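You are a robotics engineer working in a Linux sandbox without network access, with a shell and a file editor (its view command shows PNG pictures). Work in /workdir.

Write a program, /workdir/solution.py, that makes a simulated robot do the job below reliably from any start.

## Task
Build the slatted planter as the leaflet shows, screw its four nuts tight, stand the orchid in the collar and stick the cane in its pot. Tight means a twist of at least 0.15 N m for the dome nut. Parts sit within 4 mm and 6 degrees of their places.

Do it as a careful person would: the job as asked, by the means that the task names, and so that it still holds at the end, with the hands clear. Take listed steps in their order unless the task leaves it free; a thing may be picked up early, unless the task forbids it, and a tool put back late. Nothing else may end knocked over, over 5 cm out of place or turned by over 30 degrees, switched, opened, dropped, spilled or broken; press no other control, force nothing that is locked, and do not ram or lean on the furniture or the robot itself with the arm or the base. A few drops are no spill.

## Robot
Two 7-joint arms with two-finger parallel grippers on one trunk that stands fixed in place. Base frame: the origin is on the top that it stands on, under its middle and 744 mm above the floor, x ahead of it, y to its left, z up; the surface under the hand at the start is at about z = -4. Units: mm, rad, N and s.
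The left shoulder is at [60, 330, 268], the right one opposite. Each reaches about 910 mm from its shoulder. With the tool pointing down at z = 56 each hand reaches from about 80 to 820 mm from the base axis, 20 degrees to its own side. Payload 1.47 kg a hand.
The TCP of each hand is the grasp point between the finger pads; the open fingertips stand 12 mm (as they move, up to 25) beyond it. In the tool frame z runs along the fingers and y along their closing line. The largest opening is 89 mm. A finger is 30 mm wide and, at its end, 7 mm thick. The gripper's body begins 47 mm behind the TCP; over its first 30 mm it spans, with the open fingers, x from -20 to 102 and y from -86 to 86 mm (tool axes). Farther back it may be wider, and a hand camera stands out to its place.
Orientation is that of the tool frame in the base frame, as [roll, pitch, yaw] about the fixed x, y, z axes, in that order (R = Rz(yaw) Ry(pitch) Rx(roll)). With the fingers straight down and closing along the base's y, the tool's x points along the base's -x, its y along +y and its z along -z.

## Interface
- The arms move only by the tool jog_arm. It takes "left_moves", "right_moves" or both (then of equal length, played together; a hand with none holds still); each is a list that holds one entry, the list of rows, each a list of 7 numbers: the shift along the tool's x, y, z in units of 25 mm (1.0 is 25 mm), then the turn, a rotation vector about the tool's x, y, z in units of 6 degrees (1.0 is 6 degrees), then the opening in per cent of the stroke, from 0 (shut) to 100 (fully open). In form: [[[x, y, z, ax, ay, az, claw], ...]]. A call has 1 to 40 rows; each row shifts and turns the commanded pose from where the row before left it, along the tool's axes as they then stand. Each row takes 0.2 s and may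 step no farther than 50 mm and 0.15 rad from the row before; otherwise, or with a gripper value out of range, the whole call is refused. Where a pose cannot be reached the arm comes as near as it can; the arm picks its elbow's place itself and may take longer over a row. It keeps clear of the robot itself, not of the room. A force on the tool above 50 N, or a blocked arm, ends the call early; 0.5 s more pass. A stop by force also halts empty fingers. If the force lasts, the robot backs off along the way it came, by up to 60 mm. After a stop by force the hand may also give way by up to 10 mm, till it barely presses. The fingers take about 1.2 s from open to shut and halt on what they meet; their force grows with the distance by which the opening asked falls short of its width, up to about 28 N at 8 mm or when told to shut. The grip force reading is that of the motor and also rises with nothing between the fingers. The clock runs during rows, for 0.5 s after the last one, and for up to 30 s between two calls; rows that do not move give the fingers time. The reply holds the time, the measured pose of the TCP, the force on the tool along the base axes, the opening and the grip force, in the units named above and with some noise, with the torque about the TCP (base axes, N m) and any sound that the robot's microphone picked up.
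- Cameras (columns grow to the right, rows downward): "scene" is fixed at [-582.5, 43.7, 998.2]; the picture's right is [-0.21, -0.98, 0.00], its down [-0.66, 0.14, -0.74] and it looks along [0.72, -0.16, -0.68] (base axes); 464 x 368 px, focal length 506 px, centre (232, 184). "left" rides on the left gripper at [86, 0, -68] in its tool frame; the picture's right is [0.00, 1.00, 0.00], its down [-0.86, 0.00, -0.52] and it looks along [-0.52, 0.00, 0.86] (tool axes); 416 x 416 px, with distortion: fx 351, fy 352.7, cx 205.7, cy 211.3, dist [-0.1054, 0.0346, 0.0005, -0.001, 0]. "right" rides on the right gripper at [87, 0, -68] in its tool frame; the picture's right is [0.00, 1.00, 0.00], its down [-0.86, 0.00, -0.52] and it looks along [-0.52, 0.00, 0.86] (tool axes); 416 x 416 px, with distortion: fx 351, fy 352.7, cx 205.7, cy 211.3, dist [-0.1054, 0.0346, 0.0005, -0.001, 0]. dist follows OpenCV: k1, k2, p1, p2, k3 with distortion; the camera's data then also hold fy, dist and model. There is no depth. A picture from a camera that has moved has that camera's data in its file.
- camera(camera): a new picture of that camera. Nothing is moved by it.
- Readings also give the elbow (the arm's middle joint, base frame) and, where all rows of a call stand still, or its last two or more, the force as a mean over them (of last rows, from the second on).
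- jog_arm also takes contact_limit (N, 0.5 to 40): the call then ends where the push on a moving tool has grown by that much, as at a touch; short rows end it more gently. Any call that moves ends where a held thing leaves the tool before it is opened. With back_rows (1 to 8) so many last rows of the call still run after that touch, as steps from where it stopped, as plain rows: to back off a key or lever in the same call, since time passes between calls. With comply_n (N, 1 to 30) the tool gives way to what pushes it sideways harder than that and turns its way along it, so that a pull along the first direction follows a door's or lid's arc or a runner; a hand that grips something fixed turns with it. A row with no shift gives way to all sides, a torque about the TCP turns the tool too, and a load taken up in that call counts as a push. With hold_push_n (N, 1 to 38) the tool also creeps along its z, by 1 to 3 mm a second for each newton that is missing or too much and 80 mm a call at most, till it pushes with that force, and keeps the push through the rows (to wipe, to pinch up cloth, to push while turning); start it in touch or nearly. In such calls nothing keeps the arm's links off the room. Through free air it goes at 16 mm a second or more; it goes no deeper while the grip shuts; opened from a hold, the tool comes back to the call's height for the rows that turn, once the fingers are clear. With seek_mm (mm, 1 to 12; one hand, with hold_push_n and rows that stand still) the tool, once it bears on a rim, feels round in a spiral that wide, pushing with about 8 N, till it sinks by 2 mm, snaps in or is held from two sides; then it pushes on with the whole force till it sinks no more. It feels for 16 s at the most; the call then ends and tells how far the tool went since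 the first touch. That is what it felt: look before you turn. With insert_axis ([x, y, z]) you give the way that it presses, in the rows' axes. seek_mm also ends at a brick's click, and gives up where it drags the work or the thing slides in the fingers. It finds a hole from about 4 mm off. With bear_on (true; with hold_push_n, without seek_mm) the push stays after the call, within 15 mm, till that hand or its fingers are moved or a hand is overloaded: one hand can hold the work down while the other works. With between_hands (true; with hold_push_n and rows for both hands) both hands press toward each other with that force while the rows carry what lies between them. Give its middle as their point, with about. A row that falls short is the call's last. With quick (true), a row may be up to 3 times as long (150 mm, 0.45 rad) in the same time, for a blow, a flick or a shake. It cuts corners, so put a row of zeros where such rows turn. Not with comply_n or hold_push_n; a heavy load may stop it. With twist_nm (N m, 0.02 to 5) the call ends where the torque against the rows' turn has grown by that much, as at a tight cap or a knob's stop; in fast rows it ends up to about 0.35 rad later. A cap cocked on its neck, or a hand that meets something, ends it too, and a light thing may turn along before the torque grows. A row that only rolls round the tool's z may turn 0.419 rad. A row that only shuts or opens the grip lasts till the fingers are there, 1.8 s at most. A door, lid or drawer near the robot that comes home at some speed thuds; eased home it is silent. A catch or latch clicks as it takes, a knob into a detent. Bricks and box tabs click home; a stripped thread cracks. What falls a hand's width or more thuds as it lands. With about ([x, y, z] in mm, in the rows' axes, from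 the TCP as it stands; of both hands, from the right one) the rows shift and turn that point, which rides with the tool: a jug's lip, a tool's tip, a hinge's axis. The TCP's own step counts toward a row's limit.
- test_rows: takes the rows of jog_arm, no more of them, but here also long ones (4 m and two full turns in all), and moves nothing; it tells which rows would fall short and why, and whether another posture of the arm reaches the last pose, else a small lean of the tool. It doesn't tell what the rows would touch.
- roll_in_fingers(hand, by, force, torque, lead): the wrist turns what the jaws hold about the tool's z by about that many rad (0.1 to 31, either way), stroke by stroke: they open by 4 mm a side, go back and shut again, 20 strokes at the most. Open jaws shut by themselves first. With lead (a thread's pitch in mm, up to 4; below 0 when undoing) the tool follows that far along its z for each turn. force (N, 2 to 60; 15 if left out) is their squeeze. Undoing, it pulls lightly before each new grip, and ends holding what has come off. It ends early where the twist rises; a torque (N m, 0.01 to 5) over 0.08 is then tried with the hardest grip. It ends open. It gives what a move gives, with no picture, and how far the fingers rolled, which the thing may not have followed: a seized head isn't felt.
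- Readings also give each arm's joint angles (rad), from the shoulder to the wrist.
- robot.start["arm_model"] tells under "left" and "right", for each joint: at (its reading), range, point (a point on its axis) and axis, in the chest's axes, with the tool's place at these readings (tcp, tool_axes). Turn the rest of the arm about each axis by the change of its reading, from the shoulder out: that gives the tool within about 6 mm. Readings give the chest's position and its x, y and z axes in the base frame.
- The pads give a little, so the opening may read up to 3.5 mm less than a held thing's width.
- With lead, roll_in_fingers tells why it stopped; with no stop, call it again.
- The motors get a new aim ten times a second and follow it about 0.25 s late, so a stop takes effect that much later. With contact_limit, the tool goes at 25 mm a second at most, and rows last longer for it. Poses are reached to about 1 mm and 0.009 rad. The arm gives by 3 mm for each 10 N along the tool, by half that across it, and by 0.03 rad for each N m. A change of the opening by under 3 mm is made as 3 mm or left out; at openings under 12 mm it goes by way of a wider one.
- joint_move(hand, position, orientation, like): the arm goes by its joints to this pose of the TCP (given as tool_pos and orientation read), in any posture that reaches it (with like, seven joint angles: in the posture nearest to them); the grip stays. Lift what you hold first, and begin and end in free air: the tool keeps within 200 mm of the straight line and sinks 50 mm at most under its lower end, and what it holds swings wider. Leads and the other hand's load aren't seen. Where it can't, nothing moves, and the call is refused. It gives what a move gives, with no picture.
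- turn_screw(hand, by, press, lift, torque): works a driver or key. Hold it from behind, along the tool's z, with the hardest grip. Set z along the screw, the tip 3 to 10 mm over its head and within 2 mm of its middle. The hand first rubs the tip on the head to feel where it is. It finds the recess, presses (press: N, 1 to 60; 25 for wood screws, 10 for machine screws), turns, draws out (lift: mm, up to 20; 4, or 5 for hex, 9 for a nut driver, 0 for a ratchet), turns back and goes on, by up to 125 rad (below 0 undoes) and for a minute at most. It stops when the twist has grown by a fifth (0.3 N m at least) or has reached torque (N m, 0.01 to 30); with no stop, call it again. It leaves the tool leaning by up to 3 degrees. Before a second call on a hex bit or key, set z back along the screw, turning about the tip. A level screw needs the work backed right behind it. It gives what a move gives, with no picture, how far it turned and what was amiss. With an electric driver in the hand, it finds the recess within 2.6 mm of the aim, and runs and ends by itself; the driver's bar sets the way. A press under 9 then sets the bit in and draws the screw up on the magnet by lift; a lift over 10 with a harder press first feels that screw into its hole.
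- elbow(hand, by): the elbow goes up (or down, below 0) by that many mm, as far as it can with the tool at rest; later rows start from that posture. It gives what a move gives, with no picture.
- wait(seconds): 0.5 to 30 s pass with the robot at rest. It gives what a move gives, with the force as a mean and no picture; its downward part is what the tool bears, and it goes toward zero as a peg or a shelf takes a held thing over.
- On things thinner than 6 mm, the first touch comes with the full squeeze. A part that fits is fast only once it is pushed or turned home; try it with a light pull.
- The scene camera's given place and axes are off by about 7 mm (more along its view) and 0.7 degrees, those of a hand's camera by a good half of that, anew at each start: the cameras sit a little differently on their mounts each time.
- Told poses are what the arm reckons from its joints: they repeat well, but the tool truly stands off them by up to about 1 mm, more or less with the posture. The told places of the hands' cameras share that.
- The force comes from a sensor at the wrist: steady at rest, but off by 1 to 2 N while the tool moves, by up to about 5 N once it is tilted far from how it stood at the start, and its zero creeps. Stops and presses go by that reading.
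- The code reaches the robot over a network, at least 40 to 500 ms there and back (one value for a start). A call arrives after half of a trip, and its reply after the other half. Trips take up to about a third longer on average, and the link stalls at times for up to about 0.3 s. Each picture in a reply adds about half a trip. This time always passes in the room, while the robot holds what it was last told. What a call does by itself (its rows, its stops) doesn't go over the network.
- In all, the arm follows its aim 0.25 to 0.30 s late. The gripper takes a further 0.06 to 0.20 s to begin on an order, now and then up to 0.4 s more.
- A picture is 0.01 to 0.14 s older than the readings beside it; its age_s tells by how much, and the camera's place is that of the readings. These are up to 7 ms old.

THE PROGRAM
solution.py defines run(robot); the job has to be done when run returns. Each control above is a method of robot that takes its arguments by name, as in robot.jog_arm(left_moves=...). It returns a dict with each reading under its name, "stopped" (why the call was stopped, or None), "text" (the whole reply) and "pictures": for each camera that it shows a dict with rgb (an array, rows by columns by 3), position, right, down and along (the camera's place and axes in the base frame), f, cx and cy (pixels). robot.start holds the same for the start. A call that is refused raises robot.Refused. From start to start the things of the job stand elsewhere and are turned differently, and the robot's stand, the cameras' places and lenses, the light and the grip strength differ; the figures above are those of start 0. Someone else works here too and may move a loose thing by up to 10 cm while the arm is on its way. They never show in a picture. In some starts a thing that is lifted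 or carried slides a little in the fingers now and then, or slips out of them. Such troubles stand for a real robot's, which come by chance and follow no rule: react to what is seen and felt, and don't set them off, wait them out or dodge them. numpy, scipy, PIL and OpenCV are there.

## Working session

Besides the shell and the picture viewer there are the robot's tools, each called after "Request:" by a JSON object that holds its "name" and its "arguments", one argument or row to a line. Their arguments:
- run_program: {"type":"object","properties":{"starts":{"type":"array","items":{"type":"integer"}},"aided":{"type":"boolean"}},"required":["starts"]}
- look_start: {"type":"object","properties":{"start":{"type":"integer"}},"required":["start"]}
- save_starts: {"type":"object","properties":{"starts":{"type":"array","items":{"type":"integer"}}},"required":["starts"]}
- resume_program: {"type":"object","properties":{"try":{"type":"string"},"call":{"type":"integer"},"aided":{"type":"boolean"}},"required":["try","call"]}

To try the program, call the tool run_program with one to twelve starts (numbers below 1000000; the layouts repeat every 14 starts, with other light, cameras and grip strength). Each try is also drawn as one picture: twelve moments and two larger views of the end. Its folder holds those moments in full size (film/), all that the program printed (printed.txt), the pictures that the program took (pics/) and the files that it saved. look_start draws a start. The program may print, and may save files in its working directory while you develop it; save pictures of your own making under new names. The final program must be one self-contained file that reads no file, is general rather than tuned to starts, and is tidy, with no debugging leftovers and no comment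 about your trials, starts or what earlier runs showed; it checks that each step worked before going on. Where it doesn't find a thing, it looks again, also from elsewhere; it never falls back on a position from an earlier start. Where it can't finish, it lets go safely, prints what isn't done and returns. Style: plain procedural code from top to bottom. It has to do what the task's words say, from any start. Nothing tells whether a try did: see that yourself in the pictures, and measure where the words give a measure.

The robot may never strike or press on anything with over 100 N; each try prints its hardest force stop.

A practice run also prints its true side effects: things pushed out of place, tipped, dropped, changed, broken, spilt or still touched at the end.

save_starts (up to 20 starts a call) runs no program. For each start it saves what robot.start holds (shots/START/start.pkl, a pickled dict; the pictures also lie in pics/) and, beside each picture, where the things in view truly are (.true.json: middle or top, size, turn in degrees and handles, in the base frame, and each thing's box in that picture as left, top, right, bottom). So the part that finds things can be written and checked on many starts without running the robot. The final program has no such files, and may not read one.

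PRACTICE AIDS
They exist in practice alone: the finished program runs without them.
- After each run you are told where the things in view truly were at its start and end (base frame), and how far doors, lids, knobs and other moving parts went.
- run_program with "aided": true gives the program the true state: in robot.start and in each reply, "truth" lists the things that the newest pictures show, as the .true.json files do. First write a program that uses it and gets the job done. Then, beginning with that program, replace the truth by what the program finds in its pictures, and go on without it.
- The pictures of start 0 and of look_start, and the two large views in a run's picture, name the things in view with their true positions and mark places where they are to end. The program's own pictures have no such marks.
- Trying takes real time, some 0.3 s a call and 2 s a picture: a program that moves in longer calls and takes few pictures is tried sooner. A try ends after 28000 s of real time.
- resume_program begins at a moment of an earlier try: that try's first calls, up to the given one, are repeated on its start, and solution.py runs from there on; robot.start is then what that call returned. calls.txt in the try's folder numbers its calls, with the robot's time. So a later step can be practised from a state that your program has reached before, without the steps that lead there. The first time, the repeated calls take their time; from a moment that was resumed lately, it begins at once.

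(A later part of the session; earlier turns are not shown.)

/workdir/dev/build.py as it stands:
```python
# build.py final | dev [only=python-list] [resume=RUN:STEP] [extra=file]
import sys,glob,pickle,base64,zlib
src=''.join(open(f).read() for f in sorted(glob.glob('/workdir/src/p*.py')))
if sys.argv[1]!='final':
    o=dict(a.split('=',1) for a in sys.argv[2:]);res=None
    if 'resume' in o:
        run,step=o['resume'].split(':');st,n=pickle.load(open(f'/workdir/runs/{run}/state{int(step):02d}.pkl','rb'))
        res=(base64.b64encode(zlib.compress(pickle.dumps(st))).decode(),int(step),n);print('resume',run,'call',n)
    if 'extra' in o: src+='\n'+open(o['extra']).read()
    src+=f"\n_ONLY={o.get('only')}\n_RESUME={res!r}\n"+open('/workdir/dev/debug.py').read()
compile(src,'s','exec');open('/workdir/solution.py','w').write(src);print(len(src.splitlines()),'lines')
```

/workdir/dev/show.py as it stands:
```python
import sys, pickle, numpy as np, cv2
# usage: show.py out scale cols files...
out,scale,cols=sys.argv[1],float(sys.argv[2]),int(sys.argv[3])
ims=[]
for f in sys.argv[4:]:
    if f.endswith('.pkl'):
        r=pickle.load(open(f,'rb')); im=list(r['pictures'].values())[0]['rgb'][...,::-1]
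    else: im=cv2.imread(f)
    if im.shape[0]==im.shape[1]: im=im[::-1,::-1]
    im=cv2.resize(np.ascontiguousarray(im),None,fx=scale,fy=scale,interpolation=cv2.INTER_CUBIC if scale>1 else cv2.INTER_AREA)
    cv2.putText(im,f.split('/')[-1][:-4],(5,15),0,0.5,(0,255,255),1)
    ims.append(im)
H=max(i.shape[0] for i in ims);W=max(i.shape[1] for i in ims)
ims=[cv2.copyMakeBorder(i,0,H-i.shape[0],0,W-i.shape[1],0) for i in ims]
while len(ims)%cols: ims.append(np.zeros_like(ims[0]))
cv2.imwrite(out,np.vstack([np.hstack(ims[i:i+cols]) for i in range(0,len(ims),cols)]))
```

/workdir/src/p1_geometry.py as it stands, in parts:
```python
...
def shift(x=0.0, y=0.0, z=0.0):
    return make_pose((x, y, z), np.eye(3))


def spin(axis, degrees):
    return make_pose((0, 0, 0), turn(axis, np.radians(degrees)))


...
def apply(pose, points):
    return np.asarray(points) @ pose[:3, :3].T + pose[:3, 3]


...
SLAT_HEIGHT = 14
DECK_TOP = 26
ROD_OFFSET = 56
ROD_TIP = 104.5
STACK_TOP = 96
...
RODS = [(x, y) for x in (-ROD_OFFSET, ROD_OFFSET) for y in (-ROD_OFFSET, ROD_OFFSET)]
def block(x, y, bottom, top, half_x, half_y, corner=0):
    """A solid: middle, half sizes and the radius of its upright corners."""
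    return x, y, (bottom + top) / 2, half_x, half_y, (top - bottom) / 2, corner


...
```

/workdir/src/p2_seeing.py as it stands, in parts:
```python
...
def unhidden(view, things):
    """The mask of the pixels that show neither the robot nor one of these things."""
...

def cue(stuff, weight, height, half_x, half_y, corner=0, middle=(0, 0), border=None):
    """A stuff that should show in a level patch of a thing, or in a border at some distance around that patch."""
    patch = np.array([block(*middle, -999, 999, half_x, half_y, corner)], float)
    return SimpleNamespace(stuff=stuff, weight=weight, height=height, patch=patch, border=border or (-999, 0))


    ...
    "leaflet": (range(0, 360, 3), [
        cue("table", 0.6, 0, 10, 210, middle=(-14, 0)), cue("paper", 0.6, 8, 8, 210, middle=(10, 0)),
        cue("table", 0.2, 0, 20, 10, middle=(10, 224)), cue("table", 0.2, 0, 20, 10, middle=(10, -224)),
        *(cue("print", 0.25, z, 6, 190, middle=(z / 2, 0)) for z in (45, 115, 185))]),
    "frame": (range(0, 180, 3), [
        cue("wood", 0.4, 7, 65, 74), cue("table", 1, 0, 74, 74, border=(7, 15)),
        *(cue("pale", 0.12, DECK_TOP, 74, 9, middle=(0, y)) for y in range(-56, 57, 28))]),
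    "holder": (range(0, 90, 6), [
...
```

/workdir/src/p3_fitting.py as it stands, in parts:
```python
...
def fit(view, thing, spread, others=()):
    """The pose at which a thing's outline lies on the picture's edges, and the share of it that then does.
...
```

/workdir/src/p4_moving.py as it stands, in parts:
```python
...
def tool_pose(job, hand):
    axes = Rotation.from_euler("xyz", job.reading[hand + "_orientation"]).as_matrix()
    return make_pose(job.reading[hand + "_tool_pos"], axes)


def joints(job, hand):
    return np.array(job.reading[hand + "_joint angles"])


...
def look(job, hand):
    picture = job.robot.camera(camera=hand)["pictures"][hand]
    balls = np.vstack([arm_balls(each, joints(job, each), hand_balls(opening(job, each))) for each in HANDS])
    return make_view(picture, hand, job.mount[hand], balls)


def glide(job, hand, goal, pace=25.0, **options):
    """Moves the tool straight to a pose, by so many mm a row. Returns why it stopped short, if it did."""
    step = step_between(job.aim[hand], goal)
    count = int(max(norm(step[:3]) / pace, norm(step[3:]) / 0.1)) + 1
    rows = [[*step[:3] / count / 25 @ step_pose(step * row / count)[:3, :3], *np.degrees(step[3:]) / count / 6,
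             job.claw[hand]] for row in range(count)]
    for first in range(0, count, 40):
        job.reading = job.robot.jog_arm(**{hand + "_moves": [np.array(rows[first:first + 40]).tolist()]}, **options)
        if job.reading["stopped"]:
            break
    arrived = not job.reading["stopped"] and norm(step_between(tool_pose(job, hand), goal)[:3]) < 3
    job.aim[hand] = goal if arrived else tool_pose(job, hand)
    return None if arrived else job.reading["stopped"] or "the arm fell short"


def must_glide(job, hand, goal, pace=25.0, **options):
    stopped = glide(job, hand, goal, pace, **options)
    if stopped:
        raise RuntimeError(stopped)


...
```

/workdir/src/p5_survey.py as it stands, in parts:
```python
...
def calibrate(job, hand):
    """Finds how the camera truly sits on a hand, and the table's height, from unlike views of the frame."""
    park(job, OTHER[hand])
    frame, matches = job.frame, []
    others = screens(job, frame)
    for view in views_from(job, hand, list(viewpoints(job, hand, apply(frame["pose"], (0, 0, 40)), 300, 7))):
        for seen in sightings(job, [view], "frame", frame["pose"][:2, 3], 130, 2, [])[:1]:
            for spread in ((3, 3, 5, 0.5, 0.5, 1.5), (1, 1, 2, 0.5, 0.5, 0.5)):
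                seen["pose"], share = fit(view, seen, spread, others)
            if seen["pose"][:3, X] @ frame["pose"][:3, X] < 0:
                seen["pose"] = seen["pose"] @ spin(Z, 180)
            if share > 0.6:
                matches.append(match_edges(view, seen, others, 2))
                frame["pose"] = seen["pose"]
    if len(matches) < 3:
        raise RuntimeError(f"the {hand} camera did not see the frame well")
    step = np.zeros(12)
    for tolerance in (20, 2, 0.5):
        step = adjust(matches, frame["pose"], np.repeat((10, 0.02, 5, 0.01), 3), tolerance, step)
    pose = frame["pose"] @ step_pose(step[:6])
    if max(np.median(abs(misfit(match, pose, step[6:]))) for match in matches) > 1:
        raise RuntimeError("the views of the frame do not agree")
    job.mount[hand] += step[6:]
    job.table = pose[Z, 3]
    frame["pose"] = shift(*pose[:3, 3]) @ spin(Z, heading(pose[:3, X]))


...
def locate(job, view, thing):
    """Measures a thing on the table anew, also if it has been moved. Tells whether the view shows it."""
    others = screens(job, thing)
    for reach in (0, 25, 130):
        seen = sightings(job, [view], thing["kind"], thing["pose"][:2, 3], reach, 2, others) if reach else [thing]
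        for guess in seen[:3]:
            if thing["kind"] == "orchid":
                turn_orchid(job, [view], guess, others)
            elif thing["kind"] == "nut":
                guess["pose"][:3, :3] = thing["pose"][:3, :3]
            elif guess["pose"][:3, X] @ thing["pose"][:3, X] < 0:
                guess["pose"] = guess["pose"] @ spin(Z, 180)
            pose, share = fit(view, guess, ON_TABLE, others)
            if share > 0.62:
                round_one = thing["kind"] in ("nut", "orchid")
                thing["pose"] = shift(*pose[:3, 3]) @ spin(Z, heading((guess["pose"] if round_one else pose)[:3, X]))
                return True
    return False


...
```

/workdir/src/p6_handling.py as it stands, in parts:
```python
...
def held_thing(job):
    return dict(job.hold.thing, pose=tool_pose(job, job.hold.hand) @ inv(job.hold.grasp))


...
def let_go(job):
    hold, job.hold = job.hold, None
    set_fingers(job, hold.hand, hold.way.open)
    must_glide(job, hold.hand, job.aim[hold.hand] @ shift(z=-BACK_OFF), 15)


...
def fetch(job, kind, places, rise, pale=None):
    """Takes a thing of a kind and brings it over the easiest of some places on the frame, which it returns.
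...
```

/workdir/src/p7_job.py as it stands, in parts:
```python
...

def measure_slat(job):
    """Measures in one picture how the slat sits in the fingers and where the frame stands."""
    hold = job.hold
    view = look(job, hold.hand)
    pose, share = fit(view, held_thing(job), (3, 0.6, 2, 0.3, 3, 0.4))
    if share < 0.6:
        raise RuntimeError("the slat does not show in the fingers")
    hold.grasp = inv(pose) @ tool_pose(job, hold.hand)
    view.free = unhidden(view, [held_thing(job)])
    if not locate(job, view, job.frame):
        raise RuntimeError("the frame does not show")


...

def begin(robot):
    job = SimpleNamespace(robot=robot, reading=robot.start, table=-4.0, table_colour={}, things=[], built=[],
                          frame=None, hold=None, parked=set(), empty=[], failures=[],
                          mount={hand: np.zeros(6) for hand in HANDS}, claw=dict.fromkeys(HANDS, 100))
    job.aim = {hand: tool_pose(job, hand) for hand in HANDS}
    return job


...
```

```bash
cd /workdir && d=$(ls -d runs/* | tail -1); echo $d; grep -E "OUT|CRASH|Error" $d/printed.txt | cut -c1-190
```

```text
runs/010_start1
OUT jm [0. 0. 0.] [0. 0. 0.] [0. 0. 0.]
OUT wait [ 0.  -0.1 -0.1] [-0.  -0.  -0.1] [ 0.   -0.02 -0.02]
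OUT wait [ 0.  -0.1 -0.1] [-0.  -0.  -0.1] [ 0.   -0.04 -0.04]
OUT y+.3 [ 0.  -0.1 -0.1] [-0.  -0.  -0.1] [ 0.01 -0.03 -0.01]
OUT y+.3 [ 0.  -0.1 -0.1] [-0.  -0.  -0.1] [ 0.02 -0.04 -0.03]
OUT y+.3 [ 0.1  1.5 -0.1] [-0.1  1.3 -0.2] [ 0.01  1.47 -0.06]
OUT y+.3 [ 0.2  1.4 -0.1] [-0.1  1.2 -0.2] [ 0.01  1.39 -0.03]
OUT y+.3 [ 0.2  1.4 -0.1] [-0.1  1.2 -0.2] [ 0.    1.39 -0.02]
OUT y+.3 [ 0.2  1.4 -0.1] [-0.1  1.2 -0.2] [ 0.01  1.39 -0.06]
OUT y+.3 [ 0.6  2.1 -0.1] [ 0.9  2.1 -0.3] [ 0.69  2.19 -0.11]
OUT y+.3 [0.7 2.2 0.1] [ 0.9  2.  -0.3] [ 0.67  2.14 -0.08]
OUT z-5c [ 0.1  3.2 -5.7] [ 0.3  2.9 -5.8] [ 0.18  2.95 -5.66]
OUT z-5c [ -0.2   2.5 -10.1] [ -0.1   2.4 -10.1] [ -0.07   2.59 -10.14]
OUT z-5c [  0.1   2.5 -15.7] [  0.2   2.9 -15.8] [  0.17   2.82 -15.58]
OUT z-5 [  0.1   2.6 -20.7] [  0.1   2.7 -20.9] [  0.     2.71 -20.93]
OUT z-5 [  0.2   2.6 -24.9] [  0.3   2.7 -25.1] [  0.1    2.72 -25.  ]
OUT z-5 [  0.    2.6 -30.7] [  0.2   2.6 -30.4] [  0.07   2.66 -30.47]
OUT z+10 [  0.    2.4 -19.5] [ -0.3   2.1 -19.6] [ -0.3    2.25 -19.57]
OUT z+10 [  0.    2.7 -10.1] [ -0.1   2.5 -10.1] [ -0.26   2.63 -10.06]
OUT z+10 [-0.4  2.4 -0.2] [-0.3  2.4 -0.5] [-0.61  2.32 -0.37]
OUT wait [-0.5  2.4 -0.5] [-0.4  2.4 -0.7] [-0.64  2.32 -0.53]
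```

```bash
cd /workdir && python3 - <<'E'
s=open('src/p7_job.py').read()
i=s.index('def measure_slat');j=s.index('def begin')
s=s[:i]+'''IN_HAND = {"slat": (3, 0.6, 2, 0.3, 3, 0.4), "nut": (1.5, 1.5, 1, 1, 1, 0)}


def line_up(job, place):
    """Measures the held thing and the frame in one picture. Returns the tool's pose with the thing at its place."""
    hold = job.hold
    view = look(job, hold.hand)
    pose, share = fit(view, held_thing(job), IN_HAND[hold.thing["kind"]])
    if share < 0.6:
        raise RuntimeError(f"the {hold.thing['kind']} does not show in the fingers")
    hold.grasp = inv(pose) @ tool_pose(job, hold.hand)
    view.free = cv2.erode(unhidden(view, [held_thing(job)]), np.ones((5, 5)))
    if not locate(job, view, job.frame):
        raise RuntimeError("the frame does not show")
    return job.frame["pose"] @ place @ hold.grasp


def height_over(job, seat):
    return tool_pose(job, job.hold.hand)[Z, 3] - seat[Z, 3]


def feel_in(job, seat, start, end, play):
    """Lowers the held thing from one height over its seat to another. Where it catches, it tries a little aside."""
    for attempt in range(7):
        aside = shift(*apply(spin(Z, 137.5 * attempt), (play * np.sqrt(attempt), 0, 0))) @ seat
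        must_glide(job, job.hold.hand, shift(z=start) @ aside, 10)
        if not glide(job, job.hold.hand, shift(z=end) @ aside, 1.2, contact_limit=3):
            return True
        start = height_over(job, seat) + 3
    return False


def bear_down(job, depth):
    """Lowers the held thing straight down, by some depth at the most, till it rests on something."""
    hand = job.hold.hand
    end = shift(z=-depth) @ job.aim[hand]
    if depth > 10:
        glide(job, hand, shift(z=8) @ end, 4, contact_limit=4)
    glide(job, hand, end, 1.2, contact_limit=3)


def lay_slat(job, layer, side):
    """Threads a slat over two rods. The even layers are dark and lie across the deck's boards."""
    bottom = DECK_TOP + layer * SLAT_HEIGHT
    place = spin(Z, 90 * (layer % 2 == 0)) @ shift(0, side * ROD_OFFSET, bottom)
    tips = ROD_TIP - bottom
    place = fetch(job, "slat", [place, place @ spin(Z, 180)], tips + 28, pale=layer % 2 == 1)
    for _ in range(3):
        seat = line_up(job, place)
        if feel_in(job, seat, tips + 4, max(tips - 13, 3), 0.35):
            bear_down(job, height_over(job, seat) + 2)
            if height_over(job, seat) < 2.5:
                job.built.append(("slat", place))
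                let_go(job)
                return
        must_glide(job, job.hold.hand, shift(z=tips + 28 - height_over(job, seat)) @ job.aim[job.hold.hand], 5)
    raise RuntimeError("the slat does not go over the rods")


'''+s[j:]
open('src/p7_job.py','w').write(s)
s=open('src/p5_survey.py').read()
s=s.replace('frame["pose"][:2, 3], 130, 2, [])','frame["pose"][:2, 3], 130, 3, [])').replace("reach, 2, others) if reach","reach, 2.5, others) if reach")
open('src/p5_survey.py','w').write(s)
s=open('src/p2_seeing.py').read()
s=s.replace('''        cue("wood", 0.4, 7, 65, 74), cue("table", 1, 0, 74, 74, border=(7, 15)),
        *(cue("pale", 0.12, DECK_TOP, 74, 9, middle=(0, y)) for y in range(-56, 57, 28))]),''','''        cue("wood", 0.3, 7, 9, 74, middles=[(-56, 0), (56, 0)]), cue("table", 0.6, 15, 74, 70, border=(9, 20)),
        cue("pale", 0.9, DECK_TOP, 74, 9, middles=[(0, y) for y in range(-56, 57, 28)])]),''')
s=s.replace('''        cue("table", 0.6, 0, 10, 210, middle=(-14, 0)), cue("paper", 0.6, 8, 8, 210, middle=(10, 0)),
        cue("table", 0.2, 0, 20, 10, middle=(10, 224)), cue("table", 0.2, 0, 20, 10, middle=(10, -224)),
        *(cue("print", 0.25, z, 6, 190, middle=(z / 2, 0)) for z in (45, 115, 185))]),''','''        cue("table", 0.6, 0, 10, 210, middles=[(-14, 0)]), cue("paper", 0.6, 8, 8, 210, middles=[(10, 0)]),
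        cue("table", 0.4, 0, 20, 10, middles=[(10, -224), (10, 224)]),
        *(cue("print", 0.25, z, 6, 190, middles=[(z / 2, 0)]) for z in (45, 115, 185))]),''')
s=s.replace("corner=0, middle=(0, 0), border=None","corner=0, middles=((0, 0),), border=None").replace("[block(*middle, -999, 999, half_x, half_y, corner)]","[block(*middle, -999, 999, half_x, half_y, corner) for middle in middles]")
s=s.replace("in a level patch of a thing, or in a border at some distance around that patch","in level patches of a thing, or in a border at some distance around them")
open('src/p2_seeing.py','w').write(s)
s=open('src/p4_moving.py').read()
s=s.replace('job.aim[hand] = goal if arrived else','job.aim[hand] = goal if arrived else')
open('src/p4_moving.py','w').write(s)
E
python3 dev/build.py dev
```

```text
1255 lines
```

Request:
{"name": "run_program", "arguments": {
  "starts": [8,3],
  "aided": true
}}

```text
start 8: the program ran to its end; ended at 416 s after 184 calls; force stops 0; side effects: slat is still touched; picture: runs/011_start8/film.png
truly, at the start (base frame, mm): planter frame middle [467.0, -45.0, 48.0], turned 158.0 degrees; dark slat middle [190.0, 140.0, 3.0], turned -35.0 degrees; dark slat middle [372.0, 144.0, 3.0], turned -103.0 degrees; pale slat middle [247.0, -138.0, 3.0], turned -178.0 degrees; pale slat middle [475.0, -253.0, 3.0], turned 36.0 degrees; dark slat middle [236.0, -22.0, 3.0], turned -76.0 degrees; dark slat middle [256.0, 383.0, 3.0], turned 112.0 degrees; pale slat middle [343.0, -514.0, 3.0], turned 13.0 degrees; pale slat middle [207.0, -320.0, 3.0], turned -55.0 degrees; dark slat middle [557.0, 282.0, 3.0], turned 95.0 degrees; dark slat middle [449.0, 368.0, 3.0], turned -178.0 degrees; potted orchid middle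 [526.0, -403.0, 99.0], turned -166.0 degrees; orchid cane middle [324.0, -397.0, 65.0], turned -84.0 degrees; dome nut middle [309.0, 38.0, 5.0], turned 85.0 degrees; dome nut middle [325.0, -51.0, 5.0], turned 53.0 degrees; dome nut middle [337.0, 422.0, 5.0], turned -101.0 degrees
truly, at the end (base frame, mm): planter frame middle [468.0, -45.0, 48.0], turned 157.0 degrees; dark slat middle [417.0, -23.0, 29.0], turned -112.0 degrees; pale slat middle [490.0, 7.0, 71.0], turned 158.0 degrees; pale slat middle [490.0, 7.0, 43.0], turned -23.0 degrees; dark slat middle [520.0, -66.0, 29.0], turned -113.0 degrees; dark slat middle [520.0, -66.0, 57.0], turned 67.0 degrees; pale slat middle [447.0, -97.0, 43.0], turned -22.0 degrees; pale slat middle [206.0, -320.0, 47.0], turned -55.0 degrees; dark slat middle [557.0, 282.0, 3.0], turned 95.0 degrees; potted orchid middle [526.0, -403.0, 99.0], turned -166.0 degrees; orchid cane middle [324.0, -397.0, 65.0], turned -84.0 degrees; dome nut middle [309.0, 38.0, 5.0], turned 85.0 degrees; dome nut middle [325.0, -51.0, 5.0], turned 53.0 degrees; cane holder middle [321.0, -396.0, 13.0], turned -84.0 degrees

start 3: the program ran to its end; ended at 473 s after 228 calls; force stops 0; side effects: none; picture: runs/011_start3/film.png
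truly, at the start (base frame, mm): planter frame middle [478.0, 143.0, 49.0], turned 175.0 degrees; dark slat middle [261.0, 347.0, 4.0], turned 131.0 degrees; dark slat middle [290.0, 214.0, 4.0], turned 133.0 degrees; pale slat middle [258.0, 138.0, 4.0], turned -8.0 degrees; pale slat middle [420.0, -35.0, 4.0], turned -14.0 degrees; dark slat middle [288.0, 498.0, 4.0], turned -81.0 degrees; dark slat middle [488.0, 433.0, 4.0], turned 168.0 degrees; pale slat middle [262.0, 90.0, 4.0], turned 161.0 degrees; pale slat middle [232.0, -108.0, 4.0], turned -11.0 degrees; dark slat middle [597.0, 320.0, 4.0], turned -106.0 degrees; dark slat middle [342.0, 685.0, 4.0], turned -26.0 degrees; potted orchid middle [529.0, -214.0, 100.0], turned 62.0 degrees; orchid cane middle [392.0, -232.0, 66.0], turned -89.0 degrees; dome nut middle [672.0, 443.0, 6.0], turned 96.0 degrees; dome nut middle [493.0, 318.0, 6.0], turned -171.0 degrees; dome nut middle [567.0, 504.0, 6.0], turned -83.0 degrees
truly, at the end (base frame, mm): planter frame middle [478.0, 143.0, 49.0], turned 175.0 degrees; dark slat middle [534.0, 138.0, 85.0], turned -95.0 degrees; dark slat middle [534.0, 138.0, 57.0], turned 85.0 degrees; pale slat middle [474.0, 87.0, 71.0], turned 175.0 degrees; pale slat middle [483.0, 198.0, 44.0], turned -5.0 degrees; dark slat middle [423.0, 147.0, 57.0], turned -95.0 degrees; dark slat middle [422.0, 147.0, 30.0], turned 85.0 degrees; pale slat middle [483.0, 199.0, 71.0], turned -5.0 degrees; pale slat middle [474.0, 87.0, 44.0], turned -5.0 degrees; dark slat middle [423.0, 147.0, 85.0], turned 85.0 degrees; dark slat middle [534.0, 137.0, 30.0], turned -95.0 degrees; potted orchid middle [529.0, -214.0, 100.0], turned 62.0 degrees; orchid cane middle [392.0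, -232.0, 66.0], turned -89.0 degrees; dome nut middle [672.0, 443.0, 6.0], turned 96.0 degrees; dome nut middle [493.0, 318.0, 6.0], turned -171.0 degrees; dome nut middle [567.0, 504.0, 6.0], turned -83.0 degrees
```

```bash
cd /workdir; for d in runs/011*; do echo $d; grep -E "STEP|STOP|REFUSED|calibrate|CRASH|Error|END|best_hold" $d/printed.txt | sed 's/STOP.*/STOP/' | cut -c1-150; done
```

```text
runs/011_start3
STEP 0 finding the parts call 0 real 0s
  calibrate right [ 0.15  0.41 -3.61] [-0.22  0.16  0.04] frame (477.3 143.4 -4.0 h175.4 t0.0) [9.4s]
  calibrate left [-1.08 -3.41 -3.05] [0.2  0.64 0.36] frame (477.2 143.2 -3.3 h175.2 t0.0) [9.3s]
STEP 1 a slat of layer 1 call 56 real 127s
  best_hold 2.44 left (490.0 432.0 -3.3 h168.0 t0.0) pick 1.18 grasp (9.0 0.0 27.8 h0.0 t0.0) [0.3s]
  #71 167s jog_a l [423.  156.9  50.8] F [0.1, 0.0, 0.2] w 17.9 27.6 q  {'contact_limit': 3} STOP
STEP 2 a slat of layer 1 call 73 real 163s
  best_hold 2.51 left (340.0 690.0 -3.3 h153.0 t0.0) pick 1.27 grasp (9.0 0.0 27.8 h0.0 t0.0) [0.2s]
  #89 204s jog_a l [534.6 147.1  50.2] F [-0.2, -0.3, 0.3] w 17.9 28.1 q  {'contact_limit': 3} STOP
STEP 3 a slat of layer 2 call 91 real 194s
  best_hold 1.71 left (421.0 -36.0 -3.3 h168.0 t0.0) pick 1.20 grasp (9.0 0.0 27.8 h0.0 t0.0) [0.1s]
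STEP 4 a slat of layer 2 call 109 real 226s
  best_hold 1.77 left (229.0 -111.0 -3.3 h168.0 t0.0) pick 1.26 grasp (9.0 0.0 27.8 h0.0 t0.0) [0.0s]
  #124 270s jog_a l [464.1  87.8  64.5] F [-0.1, -0.1, 0.3] w 17.9 27.7 q  {'contact_limit': 3} STOP
STEP 5 a slat of layer 3 call 126 real 259s
  best_hold 1.71 left (286.0 501.0 -3.3 h99.0 t0.0) pick 1.50 grasp (9.0 0.0 27.8 h0.0 t0.0) [0.1s]
  #141 304s jog_a l [422.7 155.9  78.7] F [-0.3, 0.1, 0.0] w 17.9 27.8 q  {'contact_limit': 3} STOP
STEP 6 a slat of layer 3 call 143 real 293s
  best_hold 1.88 left (289.0 213.0 -3.3 h132.0 t0.0) pick 1.72 grasp (2.5 0.0 31.1 h0.0 t15.0) [0.0s]
STEP 7 a slat of layer 4 call 160 real 333s
  best_hold 2.05 left (259.0 90.0 -3.3 h162.0 t0.0) pick 1.92 grasp (-9.0 0.0 27.8 h180.0 t0.0) [0.0s]
STEP 8 a slat of layer 4 call 177 real 367s
  best_hold 1.79 left (256.0 138.0 -3.3 h171.0 t0.0) pick 1.65 grasp (-9.0 0.0 27.8 h180.0 t0.0) [0.0s]
STEP 9 a slat of layer 5 call 194 real 403s
  best_hold 2.46 left (598.0 321.0 -3.3 h72.0 t0.0) pick 2.29 grasp (-9.0 0.0 27.8 h180.0 t0.0) [0.1s]
  #209 434s jog_a l [423.3 155.6 106. ] F [-0.5, 0.5, 0.0] w 17.9 28.3 q  {'contact_limit': 3} STOP
STEP 10 a slat of layer 5 call 211 real 437s
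  best_hold 2.78 left (259.0 348.0 -3.3 h132.0 t0.0) pick 2.56 grasp (-15.5 0.0 31.1 h180.0 t15.0) [0.0s]
  #226 469s jog_a l [535.5 152.9 110.8] F [-0.2, 0.4, 0.5] w 17.9 28.3 q  {'contact_limit': 3} STOP
END real 475s calls 228
runs/011_start8
STEP 0 finding the parts call 0 real 0s
  calibrate left [-2.17  0.19  1.43] [0.07 0.47 0.08] frame (467.1 -44.9 -5.6 h157.9 t0.0) [9.3s]
  calibrate right [1.31 1.53 8.82] [ 0.16 -0.09  0.19] frame (467.3 -45.6 -4.7 h157.7 t0.0) [9.6s]
STEP 1 a slat of layer 1 call 56 real 127s
  best_hold 2.43 right (373.0 144.0 -4.7 h78.0 t0.0) pick 1.21 grasp (-9.0 0.0 27.8 h180.0 t0.0) [0.3s]
  #71 178s jog_a r [412.8 -31.3  49.3] F [0.2, 0.0, 0.1] w 18.0 28.0 q  {'contact_limit': 3} STOP
STEP 2 a slat of layer 1 call 73 real 169s
  best_hold 2.47 right (235.0 -24.0 -4.7 h105.0 t0.0) pick 1.26 grasp (-9.0 0.0 27.8 h180.0 t0.0) [0.2s]
  #88 216s jog_a r [515.8 -74.6  49. ] F [0.3, -0.2, 0.4] w 18.0 28.0 q  {'contact_limit': 3} STOP
STEP 3 a slat of layer 2 call 90 real 203s
  best_hold 1.72 right (478.0 -255.0 -4.7 h36.0 t0.0) pick 1.18 grasp (-9.0 0.0 27.8 h180.0 t0.0) [0.1s]
  #106 252s jog_a r [481.7  10.   63.6] F [0.2, -0.1, 0.1] w 18.0 28.4 q  {'contact_limit': 3} STOP
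STEP 4 a slat of layer 2 call 108 real 239s
  best_hold 1.77 right (340.0 -516.0 -4.7 h12.0 t0.0) pick 1.23 grasp (-9.0 0.0 27.8 h180.0 t0.0) [0.0s]
  #124 291s jog_a r [438.2 -93.7  63.7] F [-0.1, -0.3, 0.3] w 18.0 27.8 q  {'contact_limit': 3} STOP
STEP 5 a slat of layer 3 call 126 real 277s
  best_hold 1.46 right (190.0 138.0 -4.7 h147.0 t0.0) pick 1.28 grasp (-9.0 0.0 27.8 h180.0 t0.0) [0.0s]
  #140 325s jog_a r [412.4 -32.1  76.9] F [0.0, -0.3, 0.2] w 18.0 28.2 q  {'contact_limit': 3} STOP
STEP 6 a slat of layer 3 call 142 real 310s
  best_hold 2.00 right (253.0 387.0 -4.7 h111.0 t0.0) pick 1.80 grasp (-15.5 0.0 31.1 h180.0 t15.0) [0.0s]
  #156 360s jog_a r [513.4 -80.7  80.6] F [0.1, -0.4, 0.2] w 18.0 28.6 q  {'contact_limit': 3} STOP
STEP 7 a slat of layer 4 call 158 real 345s
  best_hold 1.88 right (244.0 -141.0 -4.7 h3.0 t0.0) pick 1.75 grasp (-2.5 0.0 31.1 h180.0 t15.0) [0.0s]
  #173 394s jog_a r [487.3   7.4  96.6] F [-0.3, 0.0, 0.2] w 18.0 27.7 q  {'contact_limit': 3} STOP
STEP 8 a slat of layer 4 call 175 real 386s
  best_hold 3.76 right (205.0 -324.0 -4.7 h126.0 t0.0) pick 3.60 grasp (-9.0 0.0 27.8 h180.0 t0.0) [0.1s]
CRASH Traceback (most recent call last):
    raise RuntimeError(f"the {hand} arm has no clear way")
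RuntimeError: the right arm has no clear way
END real 402s calls 184
```

```bash
cd /workdir && cat > dev/x2.py <<'E'
def x2(job):
    x,y=RODS[0]
    place=fetch(job,'nut',[shift(x,y,STACK_TOP)@spin(Z,d) for d in range(0,360,15)],36)
    h=job.hold.hand
    seat=line_up(job,place)
    must_glide(job,h,shift(z=12)@seat,10);look(job,h)
    glide(job,h,shift(z=0)@seat,1.2,contact_limit=3);print('OUT height',height_over(job,seat));look(job,h)
    for by in (3,10,31,31,31):
        job.reading=job.robot.roll_in_fingers(hand=h,by=by,lead=1.0,torque=0.2)
        print('OUT',height_over(job,seat),job.reading['text'] if by==3 else job.reading['stopped'],joints(job,h),[(t['centre'],t['yaw']) for t in job.reading['truth'] if 'nut' in t['name'] or 'frame' in t['name']]);look(job,h)
        if job.reading['stopped']: break
def list_steps(): return [('a',x2,())]*12
E
python3 dev/build.py dev extra=dev/x2.py resume=011_start3:11
```

```text
resume 011_start3 call 228
1268 lines
```

Request:
{"name": "resume_program", "arguments": {
  "try": "011_start3",
  "call": 228,
  "aided": true
}}

```text
start 3: the program ran to its end; ended at 702 s after 34 calls; force stops 0; side effects: none; picture: runs/012_start3/film.png
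truly, at the start (base frame, mm): planter frame middle [478.0, 143.0, 49.0], turned 175.0 degrees; dark slat middle [261.0, 347.0, 4.0], turned 131.0 degrees; dark slat middle [290.0, 214.0, 4.0], turned 133.0 degrees; pale slat middle [258.0, 138.0, 4.0], turned -8.0 degrees; pale slat middle [420.0, -35.0, 4.0], turned -14.0 degrees; dark slat middle [288.0, 498.0, 4.0], turned -81.0 degrees; dark slat middle [488.0, 433.0, 4.0], turned 168.0 degrees; pale slat middle [262.0, 90.0, 4.0], turned 161.0 degrees; pale slat middle [232.0, -108.0, 4.0], turned -11.0 degrees; dark slat middle [597.0, 320.0, 4.0], turned -106.0 degrees; dark slat middle [342.0, 685.0, 4.0], turned -26.0 degrees; potted orchid middle [529.0, -214.0, 100.0], turned 62.0 degrees; orchid cane middle [392.0, -232.0, 66.0], turned -89.0 degrees; dome nut middle [672.0, 443.0, 6.0], turned 96.0 degrees; dome nut middle [493.0, 318.0, 6.0], turned -171.0 degrees; dome nut middle [567.0, 504.0, 6.0], turned -83.0 degrees
truly, at the end (base frame, mm): planter frame middle [602.0, 240.0, 49.0], turned -13.0 degrees; dark slat middle [547.0, 252.0, 85.0], turned 77.0 degrees; dark slat middle [547.0, 252.0, 58.0], turned -103.0 degrees; pale slat middle [614.0, 294.0, 72.0], turned -13.0 degrees; pale slat middle [589.0, 185.0, 44.0], turned 167.0 degrees; dark slat middle [656.0, 227.0, 58.0], turned 77.0 degrees; dark slat middle [656.0, 228.0, 30.0], turned -103.0 degrees; pale slat middle [589.0, 185.0, 72.0], turned 167.0 degrees; pale slat middle [614.0, 294.0, 44.0], turned 167.0 degrees; dark slat middle [657.0, 226.0, 86.0], turned -103.0 degrees; dark slat middle [547.0, 252.0, 30.0], turned 77.0 degrees; potted orchid middle [529.0, -214.0, 100.0], turned 62.0 degrees; orchid cane middle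 [392.0, -232.0, 66.0], turned -89.0 degrees; dome nut middle [672.0, 443.0, 6.0], turned 96.0 degrees; dome nut middle [570.0, 382.0, 6.0], turned -2.0 degrees; dome nut middle [535.0, 197.0, 101.0], turned -40.0 degrees
```

```bash
cd /workdir && d=$(ls -d runs/* | tail -1); echo $d; cut -c1-600 $d/printed.txt | grep -v '^ *$'; python3 dev/show.py dev/v.png 1 4 $d/v*.pkl
```

```text
runs/012_start3
STEP 11 a call 228 real 369s
  best_hold 1.94 left (568.0 504.0 -3.3 h0.0 t0.0) pick 1.14 grasp (0.0 0.0 27.8 h-165.0 t0.0) [8.8s]
  #229 484s jog_a l [537.  175.9 192.7] F [-0.4, -0.1, -0.6] w 59.9 0.1 q    
  #230 486s joint l [568.2 504.1 109.3] F [-0.7, -0.3, -0.7] w 59.9 0.1 q [-0.31  0.36 -0.02  1.93  0.01  0.85 -0.08]   
  travel err [ 0.2   0.1  -0.16] [0.0s]
  #231 pic
  fit nut (567.3 504.3 -3.3 h0.0 t0.0) d[-0.74  0.34  0.03 -0.    0.    0.  ] share 0.95 [0.1s]
  #232 488s jog_a l [568.2 504.1 109.3] F [-0.6, -0.5, -0.7] w 36.1 0.1 q    
  #233 489s jog_a l [567.4 504.7  55.1] F [-0.2, 0.3, -0.1] w 36.1 0.0 q    
  glide err [0.14 0.36 0.61] [-0.09  0.11 -0.01] [0.0s]
  #234 492s jog_a l [566.9 504.8  24.3] F [-0.1, 0.0, -0.1] w 36.1 0.1 q  {'contact_limit': 5}  
  glide err [-0.36  0.46 -0.19] [-0.09  0.11 -0.01] [0.0s]
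  #235 493s jog_a l [567.5 503.5  28.5] F [-0.6, 0.3, -0.2] w 36.1 0.1 q    
  glide err [-0.02 -0.52  0.01] [-0.09  0.11 -0.01] [0.0s]
  #236 494s jog_a l [567.7 503.8  25. ] F [-0.3, 0.1, -0.5] w 36.1 0.2 q    
  glide err [ 0.18 -0.22  0.51] [-0.09  0.11 -0.01] [0.0s]
  #237 495s jog_a l [567.  505.   28.8] F [-0.4, 0.0, -0.5] w 36.1 0.1 q    
  glide err [-0.21  0.61  0.31] [-0.09  0.11 -0.01] [0.0s]
  #238 495s jog_a l [567.2 505.   24.7] F [-0.1, 0.2, -0.4] w 36.1 0.1 q    
  glide err [-0.01  0.61  0.21] [-0.09  0.11 -0.01] [0.0s]
  #239 496s jog_a l [567.6 503.7  28.9] F [-0.1, 0.4, 0.0] w 36.1 0.1 q    
  glide err [ 0.35 -0.23  0.41] [-0.09  0.11 -0.01] [0.0s]
  #240 497s jog_a l [567.6 503.8  24.7] F [-0.5, 0.1, -0.2] w 36.1 0.1 q    
  glide err [ 0.35 -0.13  0.21] [-0.09  0.11 -0.01] [0.0s]
  #241 498s jog_a l [567.4 503.9  29. ] F [-0.2, 0.2, 0.0] w 36.1 0.1 q    
  glide err [ 0.38 -0.41  0.51] [-0.09  0.11 -0.01] [0.0s]
  #242 499s jog_a l [567.2 504.9  25.1] F [-0.6, 0.3, -0.9] w 36.1 0.1 q    
  glide err [0.18 0.59 0.61] [-0.09  0.11 -0.01] [0.0s]
  #243 500s jog_a l [567.2 503.4  28.6] F [-0.7, 0.2, 0.0] w 36.1 0.0 q    
  glide err [ 0.14 -0.51  0.11] [-0.09  0.11 -0.01] [0.0s]
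  #244 500s jog_a l [567.4 503.4  25. ] F [-0.1, 0.3, 0.0] w 36.1 0.0 q    
  glide err [ 0.34 -0.51  0.51] [-0.09  0.11 -0.01] [0.0s]
  #245 501s jog_a l [566.8 504.5  28.6] F [-0.5, -0.1, -0.4] w 36.1 0.0 q    
  glide err [-0.16 -0.07  0.11] [-0.09  0.11 -0.01] [0.0s]
  #246 502s jog_a l [567.1 504.3  24.7] F [-0.5, -0.1, -0.5] w 36.1 0.0 q    
  glide err [ 0.14 -0.27  0.21] [-0.09  0.11 -0.01] [0.0s]
  #247 504s jog_a l [567.1 504.4  24.6] F [-0.4, -0.1, -0.4] w 22.7 28.1 q    
  #248 505s jog_a l [567.5 504.4  70. ] F [-0.2, -0.2, -0.6] w 22.7 27.8 q    
  glide err [ 0.54 -0.17  0.51] [-0.09  0.11 -0.01] [0.0s]
  #249 508s joint l [538.5 193.8 157.1] F [0.0, 0.3, -0.9] w 22.7 27.4 q [ 0.26  0.17  0.01  2.04  0.    0.93 -1.38]   
  travel err [0.23 0.21 0.33] [0.0s]
  #250 pic
  fit nut (538.3 193.5 128.7 h-109.7 t0.3) d[ 0.07  0.1  -0.53  0.01 -0.08 -0.  ] share 0.92 [0.1s]
  fit frame (478.3 141.9 -2.9 h175.4 t0.0) d[-0.54  0.28  0.2  -0.01 -0.02  0.1 ] share 0.89 [0.3s]
  #251 509s jog_a l [538.  193.6 133.1] F [-0.1, 0.4, -0.1] w 22.7 27.7 q    
  glide err [-0.62  0.17 -0.4 ] [ 0.17 -0.03  0.01] [0.0s]
  #252 pic
  #253 512s jog_a l [538.8 193.4 126.5] F [-0.4, -0.4, 0.0] w 22.4 28.1 q  {'contact_limit': 3} STOP  row 9 (left hand): the force on the tool changed by as much as was asked; the commanded pose now lies on the row's line, as far along as the tool got {'stopped in row 9 (left hand)': "the force on the tool changed by as much as was asked; the commanded pose now lies on the row's line, as far along as the tool got"}
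  glide err [ 0.18 -0.03  5.  ] [ 0.11 -0.03  0.01] [0.0s]
OUT height 5.003473194792136
  #254 pic
  #255 528s roll_ l [538.9 193.3 126. ] F [-0.6, 0.1, -0.2] w 33.9 0.1 q  {'by': 3, 'lead': 1.0, 'torque': 0.2}  {'fingers rolled': 3.002, 'strokes': 2}
OUT 4.503473194792136 time_s: 527.5
left_tool_pos: [538.9, 193.3, 126.0]
left_orientation: [3.138, 0.003, -2.559]
left_ft_force: [-0.6, 0.1, -0.2]
left_mean force: [-0.53, 0.16, 0.05]
left_moment: [0.0, -0.09, -0.01]
left_width: 33.9
left_finger_force: 0.1
left_joint angles: [0.126, 0.222, 0.161, 2.079, -0.056, 0.845, -2.239]
left_elbow: [173.1, 307.0, 543.0]
right_tool_pos: [145.4, -648.7, 429.7]
right_orientation: [-3.14, 0.003, -1.312]
right_ft_force: [-0.5, 0.2, 0.1]
right_mean force: [-0.46, 0.09, 0.14]
right_moment: [-0.04, -0.08, -0.02]
right_width: 88.8
right_finger_force: 0.1
right_joint angles: [-1.11, -0.438, -0.14, 1.874, -0.058, 1.705, 0.068]
right_elbow: [18.9, -264.0, 555.1]
chest position: [0.1, -0.1, 268.1]
chest axes: [[1.0, 0.0, 0.0], [0.0, 1.0, 0.0], [0.0, 0.0, 1.0]]
fingers rolled: 3.002
strokes: 2 [ 0.13  0.22  0.16  2.08 -0.06  0.84 -2.24] [([478.0, 142.0, 49.0], 175.0), ([672.0, 443.0, 6.0], 96.0), ([493.0, 318.0, 6.0], -171.0), ([538.0, 193.0, 107.0], -7.0)]
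  #256 pic
  #257 575s roll_ l [538.7 193.5 124.7] F [0.0, 0.0, 0.1] w 34.7 0.1 q  {'by': 10, 'lead': 1.0, 'torque': 0.2}  {'fingers rolled': 10.001, 'strokes': 5}
OUT 3.2034731947921387 None [ 0.26  0.22  0.02  2.08 -0.01  0.84  0.29] [([478.0, 143.0, 49.0], 175.0), ([672.0, 443.0, 6.0], 96.0), ([493.0, 318.0, 6.0], -171.0), ([538.0, 194.0, 105.0], 141.0)]
  #258 pic
  #259 639s roll_ l [538.8 192.5 120.4] F [0.0, 0.1, -0.6] w 34.7 0.0 q  {'by': 31, 'lead': 1.0, 'torque': 0.2}  {'fingers rolled': 18.85, 'strokes': 7}
OUT -1.0965268052078585 None [-0.13  0.25  0.43  2.08 -0.15  0.84 -2.76] [([477.0, 142.0, 49.0], 175.0), ([672.0, 443.0, 6.0], 96.0), ([493.0, 318.0, 6.0], -171.0), ([538.0, 193.0, 102.0], 144.0)]
  #260 pic
  #261 702s roll_ l [538.  195.  118.8] F [0.6, 0.5, -0.2] w 34.7 0.0 q  {'by': 31, 'lead': 1.0, 'torque': 0.2} STOP the twist at the wrist rose to the torque asked for {'fingers rolled': 9.495, 'strokes': 8}
OUT -2.696526805207867 the twist at the wrist rose to the torque asked for [ 0.13  0.23  0.15  2.09 -0.05  0.83 -0.21] [([602.0, 240.0, 49.0], -13.0), ([672.0, 443.0, 6.0], 96.0), ([570.0, 382.0, 6.0], -2.0), ([535.0, 197.0, 101.0], -40.0)]
  #262 pic
END real 933s calls 262
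```

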